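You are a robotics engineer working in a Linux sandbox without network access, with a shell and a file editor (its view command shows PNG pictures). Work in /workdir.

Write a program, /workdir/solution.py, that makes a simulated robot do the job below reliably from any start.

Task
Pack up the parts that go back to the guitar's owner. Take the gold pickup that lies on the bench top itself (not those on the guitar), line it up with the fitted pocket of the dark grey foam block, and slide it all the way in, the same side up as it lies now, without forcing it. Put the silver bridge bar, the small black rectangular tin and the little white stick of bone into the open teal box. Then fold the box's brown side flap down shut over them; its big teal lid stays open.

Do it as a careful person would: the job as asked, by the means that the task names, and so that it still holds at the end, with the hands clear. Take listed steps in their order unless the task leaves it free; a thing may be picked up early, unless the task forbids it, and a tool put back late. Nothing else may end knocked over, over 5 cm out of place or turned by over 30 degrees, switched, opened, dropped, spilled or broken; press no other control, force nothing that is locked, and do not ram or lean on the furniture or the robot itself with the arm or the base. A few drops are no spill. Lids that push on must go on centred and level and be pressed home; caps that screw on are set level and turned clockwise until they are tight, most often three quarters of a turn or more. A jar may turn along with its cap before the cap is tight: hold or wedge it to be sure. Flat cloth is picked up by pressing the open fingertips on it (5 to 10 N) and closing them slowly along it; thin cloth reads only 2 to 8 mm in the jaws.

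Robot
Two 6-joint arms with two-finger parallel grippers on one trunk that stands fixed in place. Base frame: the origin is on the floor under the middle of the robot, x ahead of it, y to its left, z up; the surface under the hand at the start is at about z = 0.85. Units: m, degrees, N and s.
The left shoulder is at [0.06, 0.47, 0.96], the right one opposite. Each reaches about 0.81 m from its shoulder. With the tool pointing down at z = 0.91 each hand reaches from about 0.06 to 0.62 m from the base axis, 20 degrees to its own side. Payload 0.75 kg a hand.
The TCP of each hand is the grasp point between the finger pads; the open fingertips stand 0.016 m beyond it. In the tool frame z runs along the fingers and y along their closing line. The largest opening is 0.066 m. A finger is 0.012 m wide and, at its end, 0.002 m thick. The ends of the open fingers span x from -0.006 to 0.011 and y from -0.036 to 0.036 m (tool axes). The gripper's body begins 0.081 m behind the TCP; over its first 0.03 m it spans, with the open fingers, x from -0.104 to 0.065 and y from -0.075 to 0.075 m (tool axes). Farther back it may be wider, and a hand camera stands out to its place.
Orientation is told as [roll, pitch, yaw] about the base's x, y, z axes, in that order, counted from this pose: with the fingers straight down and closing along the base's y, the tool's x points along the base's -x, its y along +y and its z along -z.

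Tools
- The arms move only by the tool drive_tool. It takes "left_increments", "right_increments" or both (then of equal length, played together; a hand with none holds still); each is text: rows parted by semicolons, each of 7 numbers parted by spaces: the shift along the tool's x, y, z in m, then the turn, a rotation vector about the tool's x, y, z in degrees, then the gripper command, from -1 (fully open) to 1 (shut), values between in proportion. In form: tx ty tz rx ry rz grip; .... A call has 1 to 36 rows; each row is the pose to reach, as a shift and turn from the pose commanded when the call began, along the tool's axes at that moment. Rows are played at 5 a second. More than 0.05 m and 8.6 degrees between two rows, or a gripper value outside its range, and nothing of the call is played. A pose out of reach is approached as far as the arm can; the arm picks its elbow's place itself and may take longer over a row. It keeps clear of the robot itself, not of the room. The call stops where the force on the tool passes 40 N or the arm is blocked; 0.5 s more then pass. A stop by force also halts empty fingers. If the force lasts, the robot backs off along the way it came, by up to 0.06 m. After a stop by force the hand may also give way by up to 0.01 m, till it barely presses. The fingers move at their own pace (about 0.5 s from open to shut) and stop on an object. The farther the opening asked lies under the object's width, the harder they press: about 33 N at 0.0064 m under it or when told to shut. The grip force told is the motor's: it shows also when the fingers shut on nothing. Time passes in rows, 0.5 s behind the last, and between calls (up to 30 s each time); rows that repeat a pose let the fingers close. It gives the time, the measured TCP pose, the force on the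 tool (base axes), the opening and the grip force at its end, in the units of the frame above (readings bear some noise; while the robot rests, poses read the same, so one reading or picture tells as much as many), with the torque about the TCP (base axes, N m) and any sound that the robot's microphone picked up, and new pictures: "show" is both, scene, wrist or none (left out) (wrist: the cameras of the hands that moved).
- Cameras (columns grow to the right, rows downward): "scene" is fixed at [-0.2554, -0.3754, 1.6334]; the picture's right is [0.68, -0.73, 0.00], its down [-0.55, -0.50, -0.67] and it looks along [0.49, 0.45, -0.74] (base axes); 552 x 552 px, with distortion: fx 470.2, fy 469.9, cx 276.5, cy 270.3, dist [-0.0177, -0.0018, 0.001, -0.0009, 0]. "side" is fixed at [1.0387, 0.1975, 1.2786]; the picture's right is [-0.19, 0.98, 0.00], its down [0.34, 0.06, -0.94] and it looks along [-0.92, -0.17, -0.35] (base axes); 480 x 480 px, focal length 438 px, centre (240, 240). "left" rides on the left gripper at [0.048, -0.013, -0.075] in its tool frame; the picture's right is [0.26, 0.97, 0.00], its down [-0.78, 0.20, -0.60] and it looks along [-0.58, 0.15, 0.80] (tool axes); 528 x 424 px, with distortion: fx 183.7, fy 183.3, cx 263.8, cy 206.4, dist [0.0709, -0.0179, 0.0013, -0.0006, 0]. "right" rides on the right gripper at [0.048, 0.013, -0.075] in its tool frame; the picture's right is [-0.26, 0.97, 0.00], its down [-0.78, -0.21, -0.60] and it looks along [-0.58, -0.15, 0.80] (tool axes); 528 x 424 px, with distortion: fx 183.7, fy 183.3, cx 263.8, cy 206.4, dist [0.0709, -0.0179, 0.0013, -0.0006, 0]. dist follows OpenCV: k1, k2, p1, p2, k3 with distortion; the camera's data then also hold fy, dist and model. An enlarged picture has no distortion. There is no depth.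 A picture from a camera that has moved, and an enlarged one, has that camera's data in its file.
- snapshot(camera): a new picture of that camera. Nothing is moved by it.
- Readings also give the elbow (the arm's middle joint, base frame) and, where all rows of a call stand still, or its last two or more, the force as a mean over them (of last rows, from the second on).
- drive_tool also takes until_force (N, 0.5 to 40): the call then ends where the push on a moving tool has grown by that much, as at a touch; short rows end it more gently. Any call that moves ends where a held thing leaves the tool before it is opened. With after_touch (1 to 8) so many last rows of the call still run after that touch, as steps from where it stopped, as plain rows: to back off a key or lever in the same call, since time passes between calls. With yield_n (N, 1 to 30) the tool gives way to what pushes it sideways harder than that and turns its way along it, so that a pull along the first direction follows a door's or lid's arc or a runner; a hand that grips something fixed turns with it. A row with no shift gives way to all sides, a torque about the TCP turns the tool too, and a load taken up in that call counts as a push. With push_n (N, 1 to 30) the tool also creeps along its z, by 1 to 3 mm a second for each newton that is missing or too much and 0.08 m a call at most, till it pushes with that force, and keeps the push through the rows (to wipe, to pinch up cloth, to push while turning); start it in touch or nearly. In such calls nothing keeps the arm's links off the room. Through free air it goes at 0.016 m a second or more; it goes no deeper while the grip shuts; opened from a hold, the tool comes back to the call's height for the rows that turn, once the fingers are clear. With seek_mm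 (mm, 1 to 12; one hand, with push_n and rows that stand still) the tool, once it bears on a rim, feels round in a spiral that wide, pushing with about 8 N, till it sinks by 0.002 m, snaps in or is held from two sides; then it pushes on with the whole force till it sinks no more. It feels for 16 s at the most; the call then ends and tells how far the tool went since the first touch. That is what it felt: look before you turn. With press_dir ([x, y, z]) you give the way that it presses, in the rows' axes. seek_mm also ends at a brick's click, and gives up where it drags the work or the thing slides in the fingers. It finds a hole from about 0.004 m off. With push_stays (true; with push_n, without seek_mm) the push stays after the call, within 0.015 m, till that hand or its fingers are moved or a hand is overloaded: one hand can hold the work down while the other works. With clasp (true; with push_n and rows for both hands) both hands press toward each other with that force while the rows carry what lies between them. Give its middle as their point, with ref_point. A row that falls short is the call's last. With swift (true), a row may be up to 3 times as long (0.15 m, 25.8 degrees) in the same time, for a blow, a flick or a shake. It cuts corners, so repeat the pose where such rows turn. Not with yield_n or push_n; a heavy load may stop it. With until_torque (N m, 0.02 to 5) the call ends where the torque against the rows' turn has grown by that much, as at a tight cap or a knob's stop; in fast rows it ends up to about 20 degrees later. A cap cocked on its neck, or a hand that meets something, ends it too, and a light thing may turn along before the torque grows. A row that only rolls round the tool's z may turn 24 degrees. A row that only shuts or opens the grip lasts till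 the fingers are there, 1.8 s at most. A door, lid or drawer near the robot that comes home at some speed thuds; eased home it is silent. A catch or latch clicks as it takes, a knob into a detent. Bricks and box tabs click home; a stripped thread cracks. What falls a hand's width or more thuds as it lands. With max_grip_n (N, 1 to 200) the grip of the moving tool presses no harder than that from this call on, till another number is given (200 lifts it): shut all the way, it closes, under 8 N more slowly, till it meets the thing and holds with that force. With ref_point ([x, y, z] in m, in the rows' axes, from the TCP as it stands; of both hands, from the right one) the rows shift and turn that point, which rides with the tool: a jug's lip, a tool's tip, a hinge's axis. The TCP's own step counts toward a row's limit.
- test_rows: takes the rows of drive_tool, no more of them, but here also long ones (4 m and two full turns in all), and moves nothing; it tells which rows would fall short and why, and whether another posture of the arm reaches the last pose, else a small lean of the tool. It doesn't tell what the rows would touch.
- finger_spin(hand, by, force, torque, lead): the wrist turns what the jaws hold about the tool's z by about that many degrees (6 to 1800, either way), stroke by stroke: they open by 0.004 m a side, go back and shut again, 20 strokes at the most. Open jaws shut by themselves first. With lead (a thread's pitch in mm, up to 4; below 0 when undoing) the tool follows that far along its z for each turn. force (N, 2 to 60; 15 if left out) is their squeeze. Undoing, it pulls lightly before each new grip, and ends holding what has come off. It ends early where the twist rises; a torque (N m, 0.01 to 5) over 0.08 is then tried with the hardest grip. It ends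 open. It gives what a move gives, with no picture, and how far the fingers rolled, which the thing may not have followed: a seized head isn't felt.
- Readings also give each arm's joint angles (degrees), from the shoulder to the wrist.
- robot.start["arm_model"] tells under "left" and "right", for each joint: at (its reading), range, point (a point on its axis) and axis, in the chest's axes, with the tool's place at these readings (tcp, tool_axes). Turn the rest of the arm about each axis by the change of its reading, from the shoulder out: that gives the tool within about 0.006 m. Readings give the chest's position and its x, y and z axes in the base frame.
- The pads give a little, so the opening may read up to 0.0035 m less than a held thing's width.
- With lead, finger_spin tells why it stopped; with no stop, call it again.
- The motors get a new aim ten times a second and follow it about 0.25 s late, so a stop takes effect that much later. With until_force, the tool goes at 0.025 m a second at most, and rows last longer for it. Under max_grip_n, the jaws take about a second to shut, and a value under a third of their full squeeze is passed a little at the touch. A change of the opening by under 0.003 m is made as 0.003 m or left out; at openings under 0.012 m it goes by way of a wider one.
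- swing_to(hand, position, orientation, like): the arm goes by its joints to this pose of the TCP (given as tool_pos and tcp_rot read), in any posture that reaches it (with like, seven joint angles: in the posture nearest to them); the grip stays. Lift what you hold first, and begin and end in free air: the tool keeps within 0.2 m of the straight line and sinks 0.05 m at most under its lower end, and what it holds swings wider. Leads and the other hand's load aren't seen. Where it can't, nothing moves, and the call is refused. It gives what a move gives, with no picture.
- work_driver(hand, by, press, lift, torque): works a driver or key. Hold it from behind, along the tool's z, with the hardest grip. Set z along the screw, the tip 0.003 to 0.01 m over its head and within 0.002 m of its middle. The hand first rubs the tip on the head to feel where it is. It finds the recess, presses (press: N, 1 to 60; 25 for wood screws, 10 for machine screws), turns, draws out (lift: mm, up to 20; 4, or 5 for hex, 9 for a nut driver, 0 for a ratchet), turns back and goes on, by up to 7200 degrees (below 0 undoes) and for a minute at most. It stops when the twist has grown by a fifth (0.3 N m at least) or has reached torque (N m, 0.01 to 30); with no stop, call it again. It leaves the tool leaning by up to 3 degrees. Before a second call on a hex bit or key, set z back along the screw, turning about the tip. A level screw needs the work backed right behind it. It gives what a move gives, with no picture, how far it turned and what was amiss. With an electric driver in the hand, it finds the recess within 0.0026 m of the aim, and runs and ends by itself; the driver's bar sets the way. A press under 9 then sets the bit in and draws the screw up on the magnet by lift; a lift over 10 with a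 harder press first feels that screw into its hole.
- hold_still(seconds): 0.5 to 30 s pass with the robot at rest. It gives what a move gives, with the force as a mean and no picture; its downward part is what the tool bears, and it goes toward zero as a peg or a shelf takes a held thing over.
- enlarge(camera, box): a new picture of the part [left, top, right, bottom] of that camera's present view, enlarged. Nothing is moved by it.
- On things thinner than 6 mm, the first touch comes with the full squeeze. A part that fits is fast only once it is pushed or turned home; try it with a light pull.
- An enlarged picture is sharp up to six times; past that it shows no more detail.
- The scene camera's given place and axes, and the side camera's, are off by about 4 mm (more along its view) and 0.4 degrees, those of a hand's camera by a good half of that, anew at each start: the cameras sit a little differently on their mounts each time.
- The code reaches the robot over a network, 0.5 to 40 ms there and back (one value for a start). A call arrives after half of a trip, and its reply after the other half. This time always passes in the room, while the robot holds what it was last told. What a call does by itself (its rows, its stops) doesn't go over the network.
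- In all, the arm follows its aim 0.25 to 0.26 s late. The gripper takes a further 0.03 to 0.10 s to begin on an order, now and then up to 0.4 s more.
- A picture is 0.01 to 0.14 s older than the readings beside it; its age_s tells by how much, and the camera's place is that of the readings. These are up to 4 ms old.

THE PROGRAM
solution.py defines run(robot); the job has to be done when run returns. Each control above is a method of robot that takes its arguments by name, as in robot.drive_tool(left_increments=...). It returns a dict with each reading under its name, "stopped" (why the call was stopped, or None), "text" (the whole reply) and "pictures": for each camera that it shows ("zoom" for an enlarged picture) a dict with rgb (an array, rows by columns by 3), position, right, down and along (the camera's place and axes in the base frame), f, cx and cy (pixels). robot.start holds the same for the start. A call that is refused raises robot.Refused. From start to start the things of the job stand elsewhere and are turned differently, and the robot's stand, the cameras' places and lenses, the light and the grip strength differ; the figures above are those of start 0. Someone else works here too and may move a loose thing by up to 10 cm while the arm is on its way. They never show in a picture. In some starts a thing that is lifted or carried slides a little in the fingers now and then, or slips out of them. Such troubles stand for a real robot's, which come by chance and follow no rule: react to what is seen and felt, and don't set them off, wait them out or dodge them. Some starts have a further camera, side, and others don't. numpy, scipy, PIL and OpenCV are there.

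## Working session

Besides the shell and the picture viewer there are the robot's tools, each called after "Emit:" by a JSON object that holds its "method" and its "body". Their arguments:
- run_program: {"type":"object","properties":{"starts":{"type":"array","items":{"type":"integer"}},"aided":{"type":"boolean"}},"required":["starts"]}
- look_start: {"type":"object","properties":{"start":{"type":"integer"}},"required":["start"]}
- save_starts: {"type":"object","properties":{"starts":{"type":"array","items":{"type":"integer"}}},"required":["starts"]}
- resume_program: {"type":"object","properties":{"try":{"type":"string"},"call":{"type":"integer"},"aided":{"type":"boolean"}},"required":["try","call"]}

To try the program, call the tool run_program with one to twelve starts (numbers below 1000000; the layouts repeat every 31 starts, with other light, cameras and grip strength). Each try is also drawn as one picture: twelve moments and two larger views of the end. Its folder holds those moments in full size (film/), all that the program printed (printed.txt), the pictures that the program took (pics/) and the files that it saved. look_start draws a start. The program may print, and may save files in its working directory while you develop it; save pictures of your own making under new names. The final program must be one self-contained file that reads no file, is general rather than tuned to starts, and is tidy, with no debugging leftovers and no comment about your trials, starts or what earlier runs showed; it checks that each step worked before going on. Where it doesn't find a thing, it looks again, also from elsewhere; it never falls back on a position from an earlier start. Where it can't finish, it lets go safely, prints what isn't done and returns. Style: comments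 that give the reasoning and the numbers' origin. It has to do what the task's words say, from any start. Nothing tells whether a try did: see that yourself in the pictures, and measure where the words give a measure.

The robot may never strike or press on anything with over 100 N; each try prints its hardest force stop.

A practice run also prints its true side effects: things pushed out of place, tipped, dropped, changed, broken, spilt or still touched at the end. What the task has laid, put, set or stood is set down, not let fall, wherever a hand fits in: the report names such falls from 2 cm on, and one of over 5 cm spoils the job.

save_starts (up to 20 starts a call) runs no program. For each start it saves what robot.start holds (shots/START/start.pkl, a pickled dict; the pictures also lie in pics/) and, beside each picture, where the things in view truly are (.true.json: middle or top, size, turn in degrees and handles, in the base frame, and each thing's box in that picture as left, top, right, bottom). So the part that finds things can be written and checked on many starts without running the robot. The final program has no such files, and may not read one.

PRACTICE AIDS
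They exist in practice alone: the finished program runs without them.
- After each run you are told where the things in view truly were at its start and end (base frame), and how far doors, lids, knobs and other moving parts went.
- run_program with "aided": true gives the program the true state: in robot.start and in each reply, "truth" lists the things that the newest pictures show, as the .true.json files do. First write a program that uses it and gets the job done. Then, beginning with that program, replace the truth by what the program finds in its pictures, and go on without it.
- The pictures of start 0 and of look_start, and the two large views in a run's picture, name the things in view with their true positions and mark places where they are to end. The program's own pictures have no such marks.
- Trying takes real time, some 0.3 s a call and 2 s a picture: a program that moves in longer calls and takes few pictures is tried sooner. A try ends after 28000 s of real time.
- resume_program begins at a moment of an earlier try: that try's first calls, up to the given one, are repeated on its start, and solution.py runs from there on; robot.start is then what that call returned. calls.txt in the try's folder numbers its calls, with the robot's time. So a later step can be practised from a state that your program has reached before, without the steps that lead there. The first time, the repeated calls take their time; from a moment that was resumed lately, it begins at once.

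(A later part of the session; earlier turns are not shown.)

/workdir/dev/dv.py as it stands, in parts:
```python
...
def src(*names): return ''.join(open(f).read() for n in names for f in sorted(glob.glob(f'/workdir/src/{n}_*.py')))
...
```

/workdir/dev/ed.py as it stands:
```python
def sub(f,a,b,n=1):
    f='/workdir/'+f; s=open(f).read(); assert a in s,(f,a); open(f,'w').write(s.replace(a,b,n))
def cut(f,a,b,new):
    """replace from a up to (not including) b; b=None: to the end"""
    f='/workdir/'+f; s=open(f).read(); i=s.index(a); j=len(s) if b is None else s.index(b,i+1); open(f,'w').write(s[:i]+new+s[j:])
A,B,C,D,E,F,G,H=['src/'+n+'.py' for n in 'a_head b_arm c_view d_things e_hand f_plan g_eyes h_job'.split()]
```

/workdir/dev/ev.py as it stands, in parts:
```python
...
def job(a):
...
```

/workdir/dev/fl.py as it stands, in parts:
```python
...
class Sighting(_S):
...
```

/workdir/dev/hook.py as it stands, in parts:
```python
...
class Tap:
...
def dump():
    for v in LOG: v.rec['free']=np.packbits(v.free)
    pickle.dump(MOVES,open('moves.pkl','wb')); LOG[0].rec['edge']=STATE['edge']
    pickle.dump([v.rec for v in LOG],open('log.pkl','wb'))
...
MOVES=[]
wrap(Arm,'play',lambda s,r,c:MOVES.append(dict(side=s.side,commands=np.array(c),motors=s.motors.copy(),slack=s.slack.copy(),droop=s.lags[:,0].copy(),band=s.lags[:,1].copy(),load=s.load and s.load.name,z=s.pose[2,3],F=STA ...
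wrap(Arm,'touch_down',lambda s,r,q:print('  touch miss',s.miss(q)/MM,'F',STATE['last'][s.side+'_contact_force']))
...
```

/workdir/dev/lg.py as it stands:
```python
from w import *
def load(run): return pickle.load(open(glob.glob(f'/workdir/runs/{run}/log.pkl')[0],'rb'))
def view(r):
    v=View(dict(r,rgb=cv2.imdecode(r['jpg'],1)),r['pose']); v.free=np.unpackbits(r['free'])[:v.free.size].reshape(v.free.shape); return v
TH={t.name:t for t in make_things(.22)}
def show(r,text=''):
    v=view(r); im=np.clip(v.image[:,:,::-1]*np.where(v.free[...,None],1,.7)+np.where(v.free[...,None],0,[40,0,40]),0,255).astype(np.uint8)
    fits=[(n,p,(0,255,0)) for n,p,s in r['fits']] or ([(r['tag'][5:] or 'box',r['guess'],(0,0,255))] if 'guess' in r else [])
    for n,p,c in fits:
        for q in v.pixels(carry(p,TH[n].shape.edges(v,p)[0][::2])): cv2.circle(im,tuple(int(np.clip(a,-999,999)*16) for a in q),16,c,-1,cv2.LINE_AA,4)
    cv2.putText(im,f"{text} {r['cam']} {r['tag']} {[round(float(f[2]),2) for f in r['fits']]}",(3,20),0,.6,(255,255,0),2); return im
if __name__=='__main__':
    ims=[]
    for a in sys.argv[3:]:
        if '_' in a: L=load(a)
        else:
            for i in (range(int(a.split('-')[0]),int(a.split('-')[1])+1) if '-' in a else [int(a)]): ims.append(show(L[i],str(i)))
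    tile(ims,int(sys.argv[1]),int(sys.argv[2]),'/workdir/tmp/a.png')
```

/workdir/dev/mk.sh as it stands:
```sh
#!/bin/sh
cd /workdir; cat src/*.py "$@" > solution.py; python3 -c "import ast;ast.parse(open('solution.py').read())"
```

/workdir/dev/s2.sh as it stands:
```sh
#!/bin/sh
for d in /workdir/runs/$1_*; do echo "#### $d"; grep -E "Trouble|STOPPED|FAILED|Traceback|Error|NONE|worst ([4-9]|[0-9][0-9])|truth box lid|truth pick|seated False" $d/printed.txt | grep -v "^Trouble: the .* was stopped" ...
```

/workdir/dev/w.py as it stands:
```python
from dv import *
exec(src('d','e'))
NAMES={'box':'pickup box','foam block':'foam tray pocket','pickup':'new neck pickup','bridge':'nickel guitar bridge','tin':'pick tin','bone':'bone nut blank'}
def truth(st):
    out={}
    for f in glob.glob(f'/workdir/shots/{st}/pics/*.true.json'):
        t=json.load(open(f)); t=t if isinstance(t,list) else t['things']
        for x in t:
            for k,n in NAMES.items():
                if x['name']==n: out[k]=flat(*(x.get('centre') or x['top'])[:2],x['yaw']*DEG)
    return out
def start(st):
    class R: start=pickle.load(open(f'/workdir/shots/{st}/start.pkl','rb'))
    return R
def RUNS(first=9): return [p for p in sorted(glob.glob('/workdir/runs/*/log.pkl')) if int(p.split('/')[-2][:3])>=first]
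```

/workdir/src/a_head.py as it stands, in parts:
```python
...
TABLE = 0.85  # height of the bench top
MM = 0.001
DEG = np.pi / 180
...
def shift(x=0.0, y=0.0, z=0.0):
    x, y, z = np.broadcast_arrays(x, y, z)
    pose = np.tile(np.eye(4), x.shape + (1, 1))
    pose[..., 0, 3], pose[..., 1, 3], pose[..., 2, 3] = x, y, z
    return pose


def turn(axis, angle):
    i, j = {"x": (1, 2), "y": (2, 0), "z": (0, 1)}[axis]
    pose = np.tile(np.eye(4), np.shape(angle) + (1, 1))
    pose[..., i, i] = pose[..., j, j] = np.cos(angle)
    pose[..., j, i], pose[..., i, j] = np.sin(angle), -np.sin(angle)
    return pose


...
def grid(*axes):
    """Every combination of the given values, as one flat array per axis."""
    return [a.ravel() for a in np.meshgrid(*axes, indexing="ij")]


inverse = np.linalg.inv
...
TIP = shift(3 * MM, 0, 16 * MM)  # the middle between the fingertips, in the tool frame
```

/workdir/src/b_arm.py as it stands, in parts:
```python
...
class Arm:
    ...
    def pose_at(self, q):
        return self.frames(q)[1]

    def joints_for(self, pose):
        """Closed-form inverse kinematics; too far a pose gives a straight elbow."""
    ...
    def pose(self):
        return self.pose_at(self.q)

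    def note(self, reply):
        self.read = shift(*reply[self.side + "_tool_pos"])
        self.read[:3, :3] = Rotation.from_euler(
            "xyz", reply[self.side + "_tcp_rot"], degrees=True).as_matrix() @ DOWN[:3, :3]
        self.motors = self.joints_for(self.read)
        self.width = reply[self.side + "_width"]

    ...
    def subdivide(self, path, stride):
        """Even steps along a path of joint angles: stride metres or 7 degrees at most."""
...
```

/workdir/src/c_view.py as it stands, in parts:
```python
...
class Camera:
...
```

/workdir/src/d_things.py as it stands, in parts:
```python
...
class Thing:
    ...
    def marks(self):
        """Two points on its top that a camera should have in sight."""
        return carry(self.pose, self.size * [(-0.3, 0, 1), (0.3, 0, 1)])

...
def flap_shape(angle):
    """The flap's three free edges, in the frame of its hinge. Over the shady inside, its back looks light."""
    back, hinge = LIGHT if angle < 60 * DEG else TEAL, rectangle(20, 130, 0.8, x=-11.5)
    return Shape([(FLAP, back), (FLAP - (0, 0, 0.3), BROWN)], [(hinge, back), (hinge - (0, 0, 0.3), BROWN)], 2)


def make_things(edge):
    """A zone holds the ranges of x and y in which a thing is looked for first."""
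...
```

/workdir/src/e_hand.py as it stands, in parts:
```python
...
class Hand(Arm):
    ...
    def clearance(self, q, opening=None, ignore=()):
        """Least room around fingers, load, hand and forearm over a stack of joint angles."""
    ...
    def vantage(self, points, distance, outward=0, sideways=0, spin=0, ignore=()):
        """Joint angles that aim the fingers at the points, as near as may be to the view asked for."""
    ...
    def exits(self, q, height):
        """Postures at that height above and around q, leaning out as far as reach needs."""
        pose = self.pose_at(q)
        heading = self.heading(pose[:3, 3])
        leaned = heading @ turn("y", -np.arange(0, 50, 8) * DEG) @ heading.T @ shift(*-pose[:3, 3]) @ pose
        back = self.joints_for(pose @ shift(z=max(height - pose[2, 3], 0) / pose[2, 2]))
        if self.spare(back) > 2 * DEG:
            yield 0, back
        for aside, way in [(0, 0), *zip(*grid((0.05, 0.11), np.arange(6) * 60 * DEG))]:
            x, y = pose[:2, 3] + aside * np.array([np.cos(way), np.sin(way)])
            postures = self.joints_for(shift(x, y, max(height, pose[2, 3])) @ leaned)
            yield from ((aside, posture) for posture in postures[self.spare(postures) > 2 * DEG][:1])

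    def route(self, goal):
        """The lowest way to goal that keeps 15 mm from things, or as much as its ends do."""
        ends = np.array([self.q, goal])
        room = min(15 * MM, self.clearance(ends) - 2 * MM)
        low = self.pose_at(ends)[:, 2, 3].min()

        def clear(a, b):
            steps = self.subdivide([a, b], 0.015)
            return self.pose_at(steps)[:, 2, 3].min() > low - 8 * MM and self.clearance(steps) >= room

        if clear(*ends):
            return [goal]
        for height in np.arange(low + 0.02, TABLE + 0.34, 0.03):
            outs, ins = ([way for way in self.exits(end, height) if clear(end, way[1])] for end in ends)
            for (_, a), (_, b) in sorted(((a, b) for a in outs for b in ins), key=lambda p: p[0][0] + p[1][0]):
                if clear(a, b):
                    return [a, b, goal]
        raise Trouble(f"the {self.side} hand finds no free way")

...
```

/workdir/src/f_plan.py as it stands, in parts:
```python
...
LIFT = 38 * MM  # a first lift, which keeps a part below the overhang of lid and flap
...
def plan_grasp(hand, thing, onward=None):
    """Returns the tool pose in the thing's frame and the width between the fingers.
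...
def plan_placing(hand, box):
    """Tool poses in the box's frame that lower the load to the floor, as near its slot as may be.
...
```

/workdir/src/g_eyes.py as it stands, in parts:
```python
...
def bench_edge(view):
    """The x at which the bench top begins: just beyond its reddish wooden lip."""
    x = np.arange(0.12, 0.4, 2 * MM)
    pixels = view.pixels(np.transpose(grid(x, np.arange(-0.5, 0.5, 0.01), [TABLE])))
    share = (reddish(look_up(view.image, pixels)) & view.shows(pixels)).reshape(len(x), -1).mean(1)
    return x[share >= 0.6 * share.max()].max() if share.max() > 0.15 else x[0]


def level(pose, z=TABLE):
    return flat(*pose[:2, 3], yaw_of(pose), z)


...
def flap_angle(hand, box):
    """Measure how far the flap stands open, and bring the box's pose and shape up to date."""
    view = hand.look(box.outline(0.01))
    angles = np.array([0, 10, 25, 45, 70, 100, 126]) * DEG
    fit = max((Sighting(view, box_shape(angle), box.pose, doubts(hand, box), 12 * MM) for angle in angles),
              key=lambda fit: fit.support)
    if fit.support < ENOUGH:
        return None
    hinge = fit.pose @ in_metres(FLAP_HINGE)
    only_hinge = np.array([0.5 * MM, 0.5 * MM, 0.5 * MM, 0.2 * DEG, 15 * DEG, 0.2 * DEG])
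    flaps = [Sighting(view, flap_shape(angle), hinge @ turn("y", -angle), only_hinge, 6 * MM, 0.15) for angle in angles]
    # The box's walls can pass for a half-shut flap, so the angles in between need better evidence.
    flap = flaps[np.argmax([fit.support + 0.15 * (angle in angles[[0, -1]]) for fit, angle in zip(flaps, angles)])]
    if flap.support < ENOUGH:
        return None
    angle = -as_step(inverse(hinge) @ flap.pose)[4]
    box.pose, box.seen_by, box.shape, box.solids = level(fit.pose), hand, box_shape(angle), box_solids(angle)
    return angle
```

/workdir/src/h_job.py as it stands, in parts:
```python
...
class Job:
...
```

Emit:
{"method": "run_program", "body": {"starts": [20,27], "aided": true}}

```text
start 20: the program ran to its end; ended at 304 s after 184 calls; force stops 0; side effects: none; picture: runs/015_start20/film.png
truly, at the start (base frame, m): new neck pickup middle [0.41, 0.394, 0.865], turned 157.0 degrees; foam tray pocket top [0.301, 0.063, 0.854], turned -173.0 degrees; nickel guitar bridge middle [0.289, -0.317, 0.857], turned 178.0 degrees; pickup box top [0.39, -0.123, 0.853], turned 105.0 degrees; pick tin middle [0.448, -0.309, 0.854], turned -167.0 degrees; bone nut blank middle [0.392, -0.361, 0.854], turned 118.0 degrees; box flap middle [0.412, -0.203, 0.932], turned to 126.0 degrees (shut 0.0, open 170.0); box lid middle [0.291, -0.15, 0.974], turned to 118.2 degrees (shut 0.0, open 175.0); foam tray middle [0.302, 0.06, 0.862], turned -173.0 degrees; pick tin lid middle [0.448, -0.308, 0.86], turned to -0.0 degrees (shut 0.0, open 120.0); pickup box middle [0.39, -0.123, 0.878], turned 105.0 degrees; guitar pick middle [0.496, -0.3, 0.851], turned -80.0 degrees; guitar pick middle [0.496, -0.371, 0.851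], turned 40.0 degrees; gold control knob middle [0.498, 0.122, 0.857], turned -90.0 degrees; gold control knob middle [0.502, -0.115, 0.857], turned -90.0 degrees; gold control knob middle [0.52, 0.16, 0.857], turned -90.0 degrees
truly, at the end (base frame, m): new neck pickup middle [0.298, 0.065, 0.869], turned -173.0 degrees; foam tray pocket top [0.299, 0.064, 0.854], turned -173.0 degrees; nickel guitar bridge middle [0.416, -0.105, 0.86], turned -72.0 degrees; pickup box top [0.389, -0.115, 0.853], turned 106.0 degrees; pick tin middle [0.381, -0.138, 0.857], turned -165.0 degrees; bone nut blank middle [0.371, -0.101, 0.857], turned -165.0 degrees; box flap middle [0.399, -0.148, 0.907], turned to -0.0 degrees (shut 0.0, open 170.0); soldering block middle [0.52, -0.535, 0.859], turned -90.0 degrees; felt polishing block middle [0.525, 0.465, 0.864], turned -114.0 degrees; felt oil dauber middle [0.51, 0.38, 0.877], turned -55.0 degrees; guitar pick middle [0.496, -0.371, 0.851], turned 40.0 degrees; box lid middle [0.29, -0.143, 0.974], turned to 118.6 degrees (shut 0.0, open 175.0); oil pad tin middle [0.53, 0.56, 0.856], turned -90.0 degrees; guitar pick middle [0.496, -0.3, 0.851], turned -80.0 degrees; guitar pick middle [0.592, -0.429, 0.853], turned 110.0 degrees; brass wool tip cleaner middle [0.55, -0.72, 0.863], turned -90.0 degrees
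truly, parts that move: box flap turns from 0 (shut) to 170 (open) degrees: 126 at the start, -0 to 126.1 on the way, -0 at the end; box lid turns from 0 (shut) to 175 (open) degrees: 118.2 at the start, 118.2 to 118.6 on the way, 118.6 at the end; pick tin lid turns from 0 (shut) to 120 (open) degrees: -0 at the start, -0 to -0 on the way, -0 at the end; neck tone pot shaft turns from 0 (shut) to 300 (open) degrees: 95 at the start, 95 to 95 on the way, 95 at the end; meter key slides from 0 (shut) to 2 (open) mm: -0 at the start, -0 to -0 on the way, -0 at the end; vibrato arm turns from 0 (shut) to 130 (open) degrees: 0 at the start, 0 to 0 on the way, 0 at the end; vibrato rocker turns from -2 (shut) to 12 (open) degrees: -0 at the start, -0 to -0 on the way, -0 at the end
 1 [0.853, 0.861] 0
   truth moved bone [-1.  7.] yaw 1 [0.853, 0.861] 0
   truth box flap -0.0
  [61] flap 100.3 -0.0 box err [ 1.2 -2.8  0. ] yaw -0.0
Trouble: the flap is not shut.
  [62] flap 3.9 -0.0 box err [ 1.6 -2.8  0. ] yaw -0.2
== park [] t 297.9 cpu 35
UNDONE [] {'pu': ([0.854, 0.884], 0), 'box flap': -0.0, 'box lid': 118.6, 'pick tin lid': -0.0} t 303.9

start 27: the program ran to its end; ended at 369 s after 213 calls; force stops 0; side effects: none; picture: runs/015_start27/film.png
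truly, at the start (base frame, m): new neck pickup middle [0.25, 0.276, 0.865], turned -172.0 degrees; foam tray pocket top [0.346, 0.132, 0.854], turned -16.0 degrees; nickel guitar bridge middle [0.268, -0.243, 0.857], turned -26.0 degrees; pickup box top [0.311, -0.065, 0.853], turned -147.0 degrees; pick tin middle [0.436, -0.332, 0.854], turned 83.0 degrees; bone nut blank middle [0.392, -0.388, 0.854], turned 83.0 degrees; box flap middle [0.381, -0.02, 0.932], turned to 126.0 degrees (shut 0.0, open 170.0); box lid middle [0.367, -0.151, 0.974], turned to 118.2 degrees (shut 0.0, open 175.0); pickup box middle [0.311, -0.065, 0.878], turned -147.0 degrees; foam tray middle [0.346, 0.136, 0.862], turned -16.0 degrees; pick tin lid middle [0.437, -0.332, 0.86], turned to -0.0 degrees (shut 0.0, open 120.0); guitar pick middle [0.496, -0.25, 0.851], turned -80.0 degrees; guitar pick middle [0.496, -0.321, 0.851], turned 40.0 degrees; gold control knob middle [0.502, -0.065, 0.857], turned -90.0 degrees; gold control knob middle [0.498, 0.172, 0.857], turned -90.0 degrees; alcohol pad dish middle [0.615, -0.29, 0.858], turned -90.0 degrees
truly, at the end (base frame, m): new neck pickup middle [0.345, 0.129, 0.869], turned 164.0 degrees; foam tray pocket top [0.345, 0.13, 0.854], turned -16.0 degrees; nickel guitar bridge middle [0.336, -0.053, 0.86], turned -57.0 degrees; pickup box top [0.311, -0.064, 0.853], turned -147.0 degrees; pick tin middle [0.317, -0.096, 0.857], turned -146.0 degrees; bone nut blank middle [0.292, -0.064, 0.857], turned -149.0 degrees; box flap middle [0.339, -0.045, 0.907], turned to -0.0 degrees (shut 0.0, open 170.0); felt oil dauber middle [0.51, 0.43, 0.877], turned -55.0 degrees; felt polishing block middle [0.525, 0.515, 0.864],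 turned -114.0 degrees; soldering block middle [0.52, -0.485, 0.859], turned -90.0 degrees; oil pad tin middle [0.53, 0.61, 0.856], turned -90.0 degrees; box lid middle [0.367, -0.15, 0.974], turned to 118.5 degrees (shut 0.0, open 175.0); guitar pick middle [0.496, -0.321, 0.851], turned 40.0 degrees; brass wool tip cleaner middle [0.55, -0.67, 0.863], turned -90.0 degrees; gold guitar bridge middle [0.505, 0.745, 0.857], turned -76.0 degrees; gold control knob middle [0.535, 0.28, 0.857], turned -90.0 degrees
truly, parts that move: box flap turns from 0 (shut) to 170 (open) degrees: 126 at the start, -0 to 126 on the way, -0 at the end; box lid turns from 0 (shut) to 175 (open) degrees: 118.2 at the start, 118.2 to 118.5 on the way, 118.5 at the end; pick tin lid turns from 0 (shut) to 120 (open) degrees: -0 at the start, -0 to -0 on the way, -0 at the end; neck tone pot shaft turns from 0 (shut) to 300 (open) degrees: 95 at the start, 95 to 95 on the way, 95 at the end; vibrato arm turns from 0 (shut) to 130 (open) degrees: 0 at the start, 0 to 0 on the way, 0 at the end
4.4  0. ] yaw -0.1
  grip 0.0
  [80] t345 l spot box 0.82 d[-0.2  0.3  1.6] err [-8.  -4.1  1.6] yaw 0.1
  contact move miss [-2.1  1.7 -8.5] F [4.3, -6.1, 10.2]
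   truth box flap -0.0
  [81] flap 0.8 -0.0 box err [-9.3 -2.6  0. ] yaw 0.4
== park [] t 361.1 cpu 56
UNDONE [] {'pu': ([0.854, 0.884], 0), 'box flap': -0.0, 'box lid': 118.5, 'pick tin lid': -0.0} t 369.0
```

```bash
cd /workdir && sed -n '/== pack \[.bridge/,/== pack \[.tin/p' runs/015_start20/printed.txt | cut -c1-130 | head -22; dev/s2.sh 015 100 14; rm -f tmp/a.png; python3 dev/lg.py 2 520 015_start20 61 62
```

```text
== pack ['bridge'] t 157.7 cpu 25
  [41] t161 r spot bridge 1.00 d[0.4 0.1 1.3] err [ 0.9 -2.2  1.3] yaw -0.0
  [42] t165 r spot bridge 0.95 d[0.2 0.2 2.1] err [ 1.1 -1.9  2.1] yaw 0.1
  [43] t167 r spot bridge 0.91 d[ 0.3 -0.   2.6] err [ 1.4 -1.9  2.6] yaw -0.0
  touch miss [-0.5 -0.  -1.1] F [2.4, 0.7, 15.8]
  grip 10.9
   truth moved bridge [126. 206.] yaw -253 [0.914, 0.931] 8
  [44] t181 r spot box 0.73 d[ 0.7 -3.1 -0.3] err [ 3.3 -6.8 -0.3] yaw 2.4
  touch miss [-1.2 -1.5 -2. ] F [1.0, 0.9, 7.4]
  [45] t192 r spot bridge 0.97 d[-0.8 -1.2  2.6] err [ 3.4 -4.4  5.6] yaw -0.2
== pack ['tin'] t 192.5 cpu 27
== pack ['bridge'] t 268.4 cpu 32
  [56] t270 r spot bridge 0.95 d[-0.9  0.8  3. ] err [ 2.5 -3.5  6. ] yaw -0.3
== pack ['tin'] t 270.5 cpu 32
#### /workdir/runs/015_start20
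Trouble: the flap is not shut.
#### /workdir/runs/015_start27
  [2] sweep scene box NONE
  [7] sweep scene tin NONE
  [34] t117 r spot bridge NONE
  [35] t117 r spot bridge NONE
  [36] t120 r spot bridge NONE
  [37] sweep right bridge NONE
  [42] t149 r spot tin NONE
  [43] t149 r spot tin NONE
  [44] t152 r spot tin NONE
  [46] t161 r spot tin NONE
  [48] t167 r spot tin NONE
  [53] t181 r spot bone NONE
  [54] t181 r spot bone NONE
  [55] t184 r spot bone NONE
```

View /workdir/tmp/a.png

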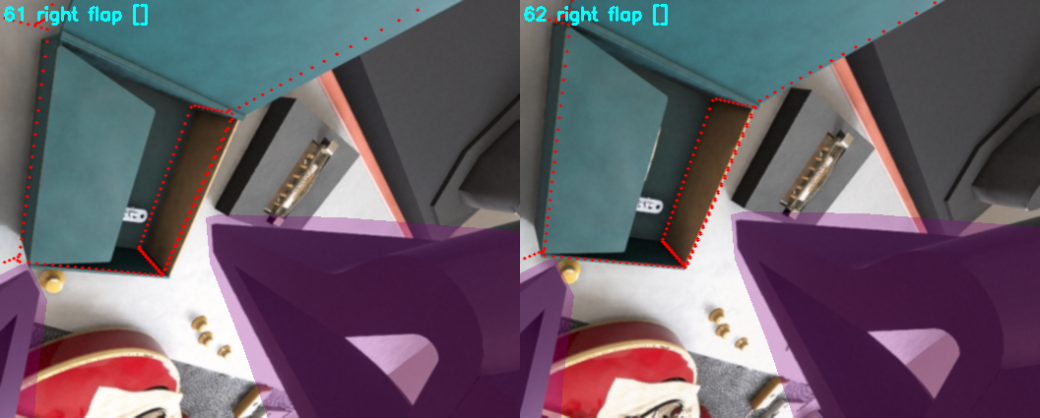

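```bash
cd /workdir && cat > dev/ch.py <<'E'
from w import *
import pickle
for run in RUNS(int(sys.argv[1])):
    st=int(run.split('/')[-2][9:]); R=start(st%31); H={s:Hand(R,s,[]) for s in('left','right')}; M=pickle.load(open(run.replace('log.pkl','moves.pkl'),'rb')); out={}
    for m in M:
        if m['load']:
            z=(H[m['side']].pose_at(m['commands'])@TIP)[:,2,3]-TABLE; out.setdefault(m['load'],[]).extend(z)
    print(run.split('/')[-2],' '.join(f'{k[:3]} {max(z)/MM:.0f}/{len(z)}r/{(np.array(z)>.1).sum()}' for k,z in out.items()))
E
python3 dev/ch.py 12; python3 - <<'E'
import pickle,glob
for r in sorted(glob.glob('/workdir/runs/01[1-5]*/moves.pkl')):
    M=pickle.load(open(r,'rb')); import re
    if 'left the tool' in open(r.replace('moves.pkl','printed.txt')).read():
        print(r[14:26],[(b['load'],round((b['z']-.866)*1000)) for a,b,c in zip(M,M[1:],M[2:]) if b.get('load') and not c.get('load') and len(b['commands'])==2 and len(c['commands'])==2 and b['z']>.875])
E
```

```text
012_start15 pic 58/57r/0 bri 181/96r/35 tin 223/44r/19 bon 129/47r/18
012_start21 pic 60/61r/0 bri 77/41r/0 tin 86/39r/0 bon 94/38r/0
012_start3 pic 59/62r/0 bri 79/48r/0 tin 101/51r/1 bon 77/36r/0
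012_start4 pic 58/68r/0 bri 87/45r/0 tin 206/53r/14 bon 81/44r/0
013_start0 pic 62/58r/0 bri 209/90r/50 tin 128/48r/21 bon 131/57r/29
013_start1 pic 62/61r/0 bri 218/65r/19 tin 77/38r/0 bon 81/37r/0
013_start12 pic 59/44r/0 bri 144/97r/18 tin 185/59r/31 bon 163/67r/39
013_start14 pic 78/58r/0 bri 77/43r/0 tin 103/37r/12 bon 78/40r/0
013_start5 pic 72/51r/0 bri 91/43r/0 tin 101/35r/1 bon 91/44r/0
013_start6 pic 61/61r/0 bri 216/122r/15 tin 84/57r/0 bon 102/37r/1
014_start10 pic 55/42r/0 bri 143/63r/24 tin 130/40r/12 bon 95/49r/0
014_start11 pic 55/67r/0 bri 139/68r/36 tin 156/48r/17 bon 131/50r/19
014_start16 pic 61/51r/0 bri 207/86r/31 tin 95/56r/0 bon 85/43r/0
014_start18 pic 58/45r/0 bri 96/39r/0 tin 97/52r/0 bon 76/58r/0
014_start20 pic 55/59r/0 bri 148/25r/14 tin 97/44r/0 bon 99/47r/0
014_start23 pic 58/44r/0 bri 134/50r/14 tin 96/52r/0 bon 110/52r/12
014_start24 pic 68/39r/0 bri 94/49r/0 tin 97/54r/0 bon 140/55r/14
014_start27 pic 59/44r/0 bon 167/54r/26
014_start28 pic 76/49r/0 bri 89/38r/0 tin 93/36r/0 bon 83/36r/0
014_start29 pic 62/66r/0 bri 83/46r/0 tin 94/47r/0 bon 83/39r/0
014_start30 pic 69/48r/0 bri 124/52r/11 tin 91/55r/0 bon 94/47r/0
015_start20 pic 56/58r/0 bri 89/54r/0 tin 98/49r/0 bon 100/48r/1
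015_start27 pic 58/55r/0 bri 95/44r/0 tin 189/55r/28 bon 159/53r/25
011_start3/m [('pickup', 248), ('pickup', 230)]
011_start4/m []
012_start15/ []
012_start21/ []
013_start5/m []
014_start20/ [('bridge', 141)]
```

```bash
cd /workdir/dev && python3 - <<'E'
from ed import *
sub(G,'''    flaps = [Sighting(view, flap_shape(angle), hinge @ turn("y", -angle), only_hinge, 6 * MM, 0.15) for angle in angles]
    # The box's walls can pass for a half-shut flap, so the angles in between need better evidence.
    flap = flaps[np.argmax([fit.support + 0.15 * (angle in angles[[0, -1]]) for fit, angle in zip(flaps, angles)])]
''','''    # The box's walls can pass for a half-shut flap, so the angles in between need better
    # evidence. Seen edge-on, a flap cannot be told from the rim at all.
    eye = (inverse(hinge) @ view.pose)[:3, 3]
    facing = np.abs(np.sin(np.arctan2(eye[2], eye[0]) - angles)) > 0.2
    flaps = {angle: Sighting(view, flap_shape(angle), hinge @ turn("y", -angle), only_hinge, 6 * MM, 0.15)
             for angle in angles[facing]}
    flap = flaps[max(flaps, key=lambda angle: flaps[angle].support + 0.15 * (angle in (0, angles[-1])))]
''')
E
cd /workdir; cat dev/fl.py; cat > dev/mkres.py <<'E'
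# python3 dev/mkres.py run call 'python body' -> dev/res.py : carries the job's state into a resumed try
from w import *
import pickle,base64,zlib
run,call,body=sys.argv[1],int(sys.argv[2]),sys.argv[3]; st=int(run.split('start')[1])
t=[float(l.split()[1]) for l in open(f'/workdir/runs/{run}/calls.txt') if l.split()[0]==str(call)][0]
S=start(st).start; S={k:v for k,v in S.items() if k!='truth'}; S['pictures']={n:{**p,'rgb':np.zeros_like(p['rgb'])} for n,p in S['pictures'].items()}
L=pickle.load(open(f'/workdir/runs/{run}/log.pkl','rb')); edge=L[0]['edge']; L=[r for r in L if r['t']<=t+.05]; M=[m for m in pickle.load(open(f'/workdir/runs/{run}/moves.pkl','rb')) if m['t']<=t+.05]
H={s:dict([r for r in L if r['cam']==s and 'offset' in r][-1],m=[m for m in M if m['side']==s][-1]) for s in('left','right')}
H={s:dict(mount=h['mount'],offset=h['offset'],m=h['m']) for s,h in H.items()}
P={f[0]:(f[1],r['cam']) for r in L for f in r['fits']}
blob=base64.b64encode(zlib.compress(pickle.dumps((S,H,P,edge)))).decode()
open('/workdir/dev/res.py','w').write(f'''
import base64,zlib
def run(robot):
    global bench_edge
    S,H,P,edge=pickle.loads(zlib.decompress(base64.b64decode("{blob}")))
    tap=Tap(robot); now=tap.start; tap.start=S; bench_edge=lambda v:edge; job=Job(tap); STATE['edge']=edge; STATE['last']=now
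    for h in(job.left,job.right):
        k=H[h.side]; h.mount,h.offset,h.calibrated=k['mount'],k['offset'],True; h.note(now); h.command=k['m']['commands'][-1]; h.lags=np.c_[k['m']['droop'],k['m']['band']]; h.slack=k['m']['slack']; h.opening=h.width
    for t in job.things: t.pose=level(P[t.name][0]); t.seen_by=getattr(job,P[t.name][1],None)
    box,foam,pickup,bridge,tin,bone=job.things; left,right=job.left,job.right; job.hand=right
    try:
        {body}
        print('END',RAW,'t',STATE['t'])
    except Exception: traceback.print_exc(file=__import__('sys').stdout)
    finally: dump(); print((' '*70+'\\n')*30)
''')
E
sed -n 100,108p runs/014_start20/calls.txt
```

```text
from lg import *
exec(src('f','g'))
from ev import Fake
_S=Sighting; got=[]
class Sighting(_S):
    def __init__(s,*a,**k): super().__init__(*a,**k); got.append(s)
ims=[]
for p in RUNS(9):
    L=pickle.load(open(p,'rb')); o=p.split('/')[-2]+': '
    for i,r in enumerate(L):
        isf=r['tag']=='flap' and 'guess' in r
        if isf or (len(sys.argv)>1 and r['tag']=='spot box' and r['fits'] and r.get('calibrated') and not r.get('load') and r.get('width',0)>.06):
            th=make_things(.22); b=th[0]; b.pose=r['guess']; got.clear(); a=flap_angle(Fake(True,view(r),th),b)
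            o+=f"[{i}] {r.get('flap',126)}→{a and round(a/DEG)} (b{max(f.support for f in got[:7]):.2f} {[int(100*f.support) for f in got[7:]]}) "
    print(o)
100 172.2 s drive_tool
101 173.8 s drive_tool
102 174.9 s drive_tool
103 176.7 s drive_tool
104 180.9 s drive_tool
105 182.6 s drive_tool
106 183.6 s drive_tool
107 185.1 s drive_tool
108 186.3 s drive_tool
```

```bash
cd /workdir && python3 dev/mkres.py 014_start20 108 "bridge.handled=bridge.fallen=True; bridge.pose=flat(.48,-.21,1.2); bridge.seen_by=None; [job.persist(job.pack,p) for p in job.parts]; job.persist(job.fold_flap); job.persist(job.park)" && dev/mk.sh dev/hook.py dev/res.py && OMP_NUM_THREADS=1 python3 - <<'E'
import subprocess,re
o=subprocess.run(['python3','dev/fl.py'],capture_output=True,text=True); print(o.stderr[-500:])
m=re.findall(r'\] ([-0-9.]+)→(\S+)',o.stdout); print(len(m),[(a,b) for a,b in m if b=='None' or abs(float(a)-float(b))>4])
E
```

```text
72 [('-0.0', '5'), ('126.0', 'None'), ('126.0', 'None'), ('126.0', 'None'), ('-0.0', '5')]
```

Emit:
{"method": "resume_program", "body": {"try": "014_start20", "call": 108, "aided": true}}

```text
start 20: the program ran to its end; ended at 337 s after 89 calls; force stops 0; side effects: none; picture: runs/016_start20/film.png
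truly, at the start (base frame, m): new neck pickup middle [0.41, 0.394, 0.865], turned 157.0 degrees; foam tray pocket top [0.301, 0.063, 0.854], turned -173.0 degrees; nickel guitar bridge middle [0.289, -0.317, 0.857], turned 178.0 degrees; pickup box top [0.39, -0.123, 0.853], turned 105.0 degrees; pick tin middle [0.448, -0.309, 0.854], turned -167.0 degrees; bone nut blank middle [0.392, -0.361, 0.854], turned 118.0 degrees; box flap middle [0.412, -0.203, 0.932], turned to 126.0 degrees (shut 0.0, open 170.0); box lid middle [0.291, -0.15, 0.974], turned to 118.2 degrees (shut 0.0, open 175.0); foam tray middle [0.302, 0.06, 0.862], turned -173.0 degrees; pick tin lid middle [0.448, -0.308, 0.86], turned to -0.0 degrees (shut 0.0, open 120.0); pickup box middle [0.39, -0.123, 0.878], turned 105.0 degrees; guitar pick middle [0.496, -0.3, 0.851], turned -80.0 degrees; guitar pick middle [0.496, -0.371, 0.851], turned 40.0 degrees; gold control knob middle [0.498, 0.122, 0.857], turned -90.0 degrees; gold control knob middle [0.502, -0.115, 0.857], turned -90.0 degrees; gold control knob middle [0.52, 0.16, 0.857], turned -90.0 degrees
truly, at the end (base frame, m): new neck pickup middle [0.298, 0.065, 0.869], turned -173.0 degrees; foam tray pocket top [0.299, 0.065, 0.854], turned -173.0 degrees; nickel guitar bridge middle [0.416, -0.109, 0.859], turned 105.0 degrees; pickup box top [0.391, -0.121, 0.853], turned 105.0 degrees; pick tin middle [0.384, -0.144, 0.857], turned -165.0 degrees; bone nut blank middle [0.374, -0.105, 0.857], turned -165.0 degrees; box flap middle [0.4, -0.154, 0.907], turned to -0.0 degrees (shut 0.0, open 170.0); felt polishing block middle [0.525, 0.465, 0.864], turned -114.0 degrees; felt oil dauber middle [0.51, 0.38, 0.877],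 turned -55.0 degrees; box lid middle [0.291, -0.148, 0.974], turned to 118.4 degrees (shut 0.0, open 175.0); soldering block middle [0.52, -0.535, 0.859], turned -90.0 degrees; guitar pick middle [0.496, -0.371, 0.851], turned 40.0 degrees; oil pad tin middle [0.53, 0.56, 0.856], turned -90.0 degrees; guitar pick middle [0.496, -0.3, 0.851], turned -80.0 degrees; guitar pick middle [0.592, -0.429, 0.853], turned 110.0 degrees; pick tin lid middle [0.384, -0.144, 0.863], turned to -0.0 degrees (shut 0.0, open 120.0)
truly, parts that move: box flap turns from 0 (shut) to 170 (open) degrees: 126 at the start, -0 to 126.1 on the way, -0 at the end; box lid turns from 0 (shut) to 175 (open) degrees: 118.2 at the start, 118.2 to 118.4 on the way, 118.4 at the end; pick tin lid turns from 0 (shut) to 120 (open) degrees: -0 at the start, -0 to -0 on the way, -0 at the end; neck tone pot shaft turns from 0 (shut) to 300 (open) degrees: 95 at the start, 95 to 95 on the way, 95 at the end; meter key slides from 0 (shut) to 2 (open) mm: -0 at the start, -0 to -0 on the way, -0 at the end; vibrato arm turns from 0 (shut) to 130 (open) degrees: 0 at the start, 0 to 0 on the way, 0 at the end; vibrato rocker turns from -2 (shut) to 12 (open) degrees: -0 at the start, -0 to -0 on the way, -0 at the end
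, 5.7, 23.0]
   truth moved bridge [1. 3.] yaw 0 [0.853, 0.865] 90
   truth moved tin [0. 3.] yaw 0 [0.853, 0.861] 0
   truth moved bone [0. 3.] yaw 1 [0.853, 0.861] 0
   truth box flap -0.0
  [19] flap 4.6 -0.0 box err [ 1.6 -2.4  0. ] yaw 0.2
== park [] t 331.2 cpu 13
END {'pu': ([0.854, 0.884], 0), 'box flap': -0.0, 'pick tin lid': -0.0, 'box lid': 118.4} t 337.2
```

```bash
cd /workdir && cat > dev/rt.py <<'E'
from w import *
import time
from multiprocessing import Pool
exec(src('f','g','h'))
def job(st):
    R=start(st); T=truth(st); edge=bench_edge(Camera(R,'scene').plain); th=make_things(edge); h=Hand(R,'right',th); out=[]
    for t in th: t.pose=T[t.name]; t.seen_by=h
    box,foam,pu,*parts=th; h.calibrated=True; pu.pose=foam.pose; foam.seen_by=pu.seen_by=None
    h.motors=h.vantage(box.marks(),.18,ignore=[box])
    for p in parts:
        g,w=plan_grasp(h,p); h.width=w
        h.motors=h.joints_for(p.pose@g@shift(z=-LIFT)); p.pose=None; h.load,h.hold=p,inverse(g); path=plan_placing(h,box)
        t0=time.process_time(); goal=h.joints_for(box.pose@path[0]); r=h.route(goal); t0=time.process_time()-t0
        P=(h.pose_at(h.subdivide([h.q,*r],.025))@TIP)[:,:3,3]; out.append((st,(P[:,2].max()-TABLE)/MM,len(P),(P[:,0].min()-edge)/MM,(P[:,0].max()-edge)/MM,t0))
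        p.pose=box.pose@path[-1]@h.hold; h.load=None; h.motors=goal
    return out
R=np.array(sum(Pool(2).map(job,range(31),1),[])); np.set_printoptions(suppress=True,linewidth=200,precision=0)
print('z',np.sort(R[:,1])[40:]); print('rows mean',R[:,2].mean(),'xmin',np.sort(R[:,3])[:12],'xmax',np.sort(R[:,4])[-8:],'cpu',np.sort(R[:,5]*10)[-6:]/10); print([(int(r[0]),int(r[1])) for r in R if r[1]>150])
E
OMP_NUM_THREADS=1 python3 dev/rt.py; cd dev; python3 - <<'E'
from ed import *
sub(E,'zip(*grid((0.05, 0.11), np.arange(6) * 60 * DEG))','zip(*grid((0.05, 0.11, 0.18), np.arange(8) * 45 * DEG))')
cut(E,'        ends = np.array([self.q, goal])','        if clear(*ends)','''        ends = np.array([self.q, goal])
        room = min(15 * MM, self.clearance(ends) - 2 * MM)
        x, _, z = (self.pose_at(ends) @ TIP)[:, :3, 3].T
        low = z.min()
        # A load stays over the bare bench, where it can be taken up again should it slip.
        bare = self.things[0].zone[0] + (0.04, 0)
        near, far = (min(bare[0], x.min() - 0.01), max(bare[1], x.max() + 0.01)) if self.load else (-1, 1)

        def clear(a, b):
            steps = self.subdivide([a, b], 0.015)
            x, _, z = (self.pose_at(steps) @ TIP)[:, :3, 3].T
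            return z.min() > low - 8 * MM and near < x.min() and x.max() < far and self.clearance(steps) >= room

''')
sub(E,'np.arange(low + 0.02, TABLE + 0.34, 0.03)','np.arange(low + 0.035, TABLE + 0.34, 0.025)')
E
cd ..; OMP_NUM_THREADS=1 python3 dev/rt.py
```

```text
z [ 90.  90.  90.  90.  90.  91.  91.  92.  92.  93.  93.  96.  96.  96.  99. 100. 102. 107. 108. 113. 118. 123. 129. 129. 129. 129. 130. 130. 132. 133. 133. 134. 134. 145. 146. 147. 147. 150. 150.
 150. 153. 153. 153. 162. 168. 174. 180. 183. 208. 208. 209. 213. 214.]
rows mean 23.623655913978496 xmin [-70. -57. -54. -48. -25. -22. -21. -15.  -4.   9.  15.  23.] xmax [269. 280. 283. 294. 300. 316. 318. 349.] cpu [2. 2. 2. 2. 3. 3.]
[(9, 208), (9, 150), (9, 152), (12, 213), (12, 161), (13, 150), (13, 152), (15, 213), (15, 209), (19, 182), (19, 153), (26, 207), (26, 173), (27, 180), (27, 167)]
z [ 87.  87.  88.  88.  88.  88.  89.  89.  89.  89.  90.  91.  91.  92.  94.  98. 105. 109. 110. 112. 114. 116. 117. 120. 131. 131. 132. 132. 134. 135. 135. 136. 137. 137. 137. 138. 138. 141. 142.
 146. 151. 156. 158. 159. 163. 169. 172. 182. 186. 212. 214. 217. 218.]
rows mean 25.096774193548388 xmin [ 5.  8. 23. 28. 34. 35. 35. 40. 40. 41. 41. 41.] xmax [273. 278. 281. 284. 285. 287. 287. 288.] cpu [3. 3. 3. 4. 5. 5.]
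[(0, 151), (9, 157), (12, 213), (12, 212), (15, 186), (15, 158), (19, 216), (19, 162), (19, 169), (26, 181), (26, 155), (27, 218), (27, 171)]
```

```bash
cd /workdir && sed -n '/\[34\]/,/\[57\]/p' runs/015_start27/printed.txt | grep -v calib | cut -c1-100; rm -f tmp/a.png; python3 dev/lg.py 4 300 015_start27 6 8 45 46 47 48 53 56
```

```text
  [34] t117 r spot bridge NONE
  [35] t117 r spot bridge NONE
  [36] t120 r spot bridge NONE
  [37] sweep right bridge NONE
  [38] sweep scene bridge err [0.8 4.6 0. ] yaw -2.3
  [39] t130 r spot bridge 0.96 d[-4.3 -6.8 -0.3] err [-3.5 -2.2 -0.3] yaw -0.2
  [40] t134 r spot bridge 0.90 d[0.3 1.  0.7] err [-2.8 -1.6  0.7] yaw -0.3
  [41] t142 r spot bridge 0.93 d[1.2 0.  0. ] err [-0.9 -1.8  0. ] yaw -0.1
== prepare ['tin'] t 142.0 cpu 27
  [42] t149 r spot tin NONE
  [43] t149 r spot tin NONE
  [44] t152 r spot tin NONE
  [45] sweep right tin err [-64.5 215.    0. ] yaw -19.2
  [46] t161 r spot tin NONE
  [47] sweep scene tin err [-63.4 -53.3   0. ] yaw -1.0
  [48] t167 r spot tin NONE
  [49] sweep side tin err [-8.7 -1.8  0. ] yaw 0.3
  [50] t170 r spot tin 1.00 d[ 7.6  2.4 -1.4] err [-1.1  0.5 -1.4] yaw 0.3
  [51] t173 r spot tin 1.00 d[ 1.1 -0.5  1.1] err [-0.4 -0.1  1.1] yaw 0.5
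  [52] t178 r spot tin 0.94 d[ 1.5 -1.5 -0.8] err [ 0.7 -1.1 -0.8] yaw 0.3
== prepare ['bone'] t 178.3 cpu 36
  [53] t181 r spot bone NONE
  [54] t181 r spot bone NONE
  [55] t184 r spot bone NONE
  [56] sweep right bone err [-0.6  2.2  0. ] yaw 0.3
  [57] t191 r spot bone 0.95 d[ 0.4 -1.  -1.3] err [-0.2  1.2 -1.3] yaw 0.4
```

View /workdir/tmp/a.png

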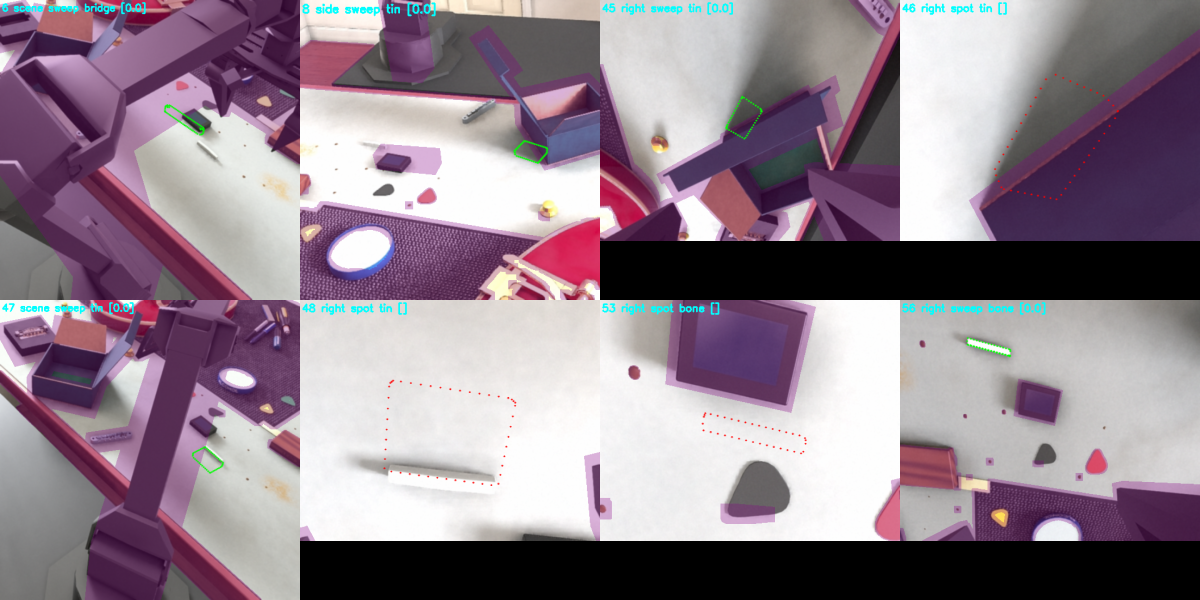

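```bash
cd /workdir && cat > dev/noside.py <<'E'

_run=run
def run(robot):
    robot.start['pictures'].pop('side',None); _run(robot)
E
sed -i "s/finally: dump(); print((' '\*70+'\\\\n')\*30)/finally: dump(); print((' '*70+'\\\\n')*36)/" dev/hook.py; tail -2 dev/hook.py; dev/mk.sh dev/hook.py dev/noside.py && python3 -c "import solution"
```

```text
    except Exception: traceback.print_exc(file=__import__('sys').stdout)
    finally: dump(); print((' '*70+'\n')*36)
```

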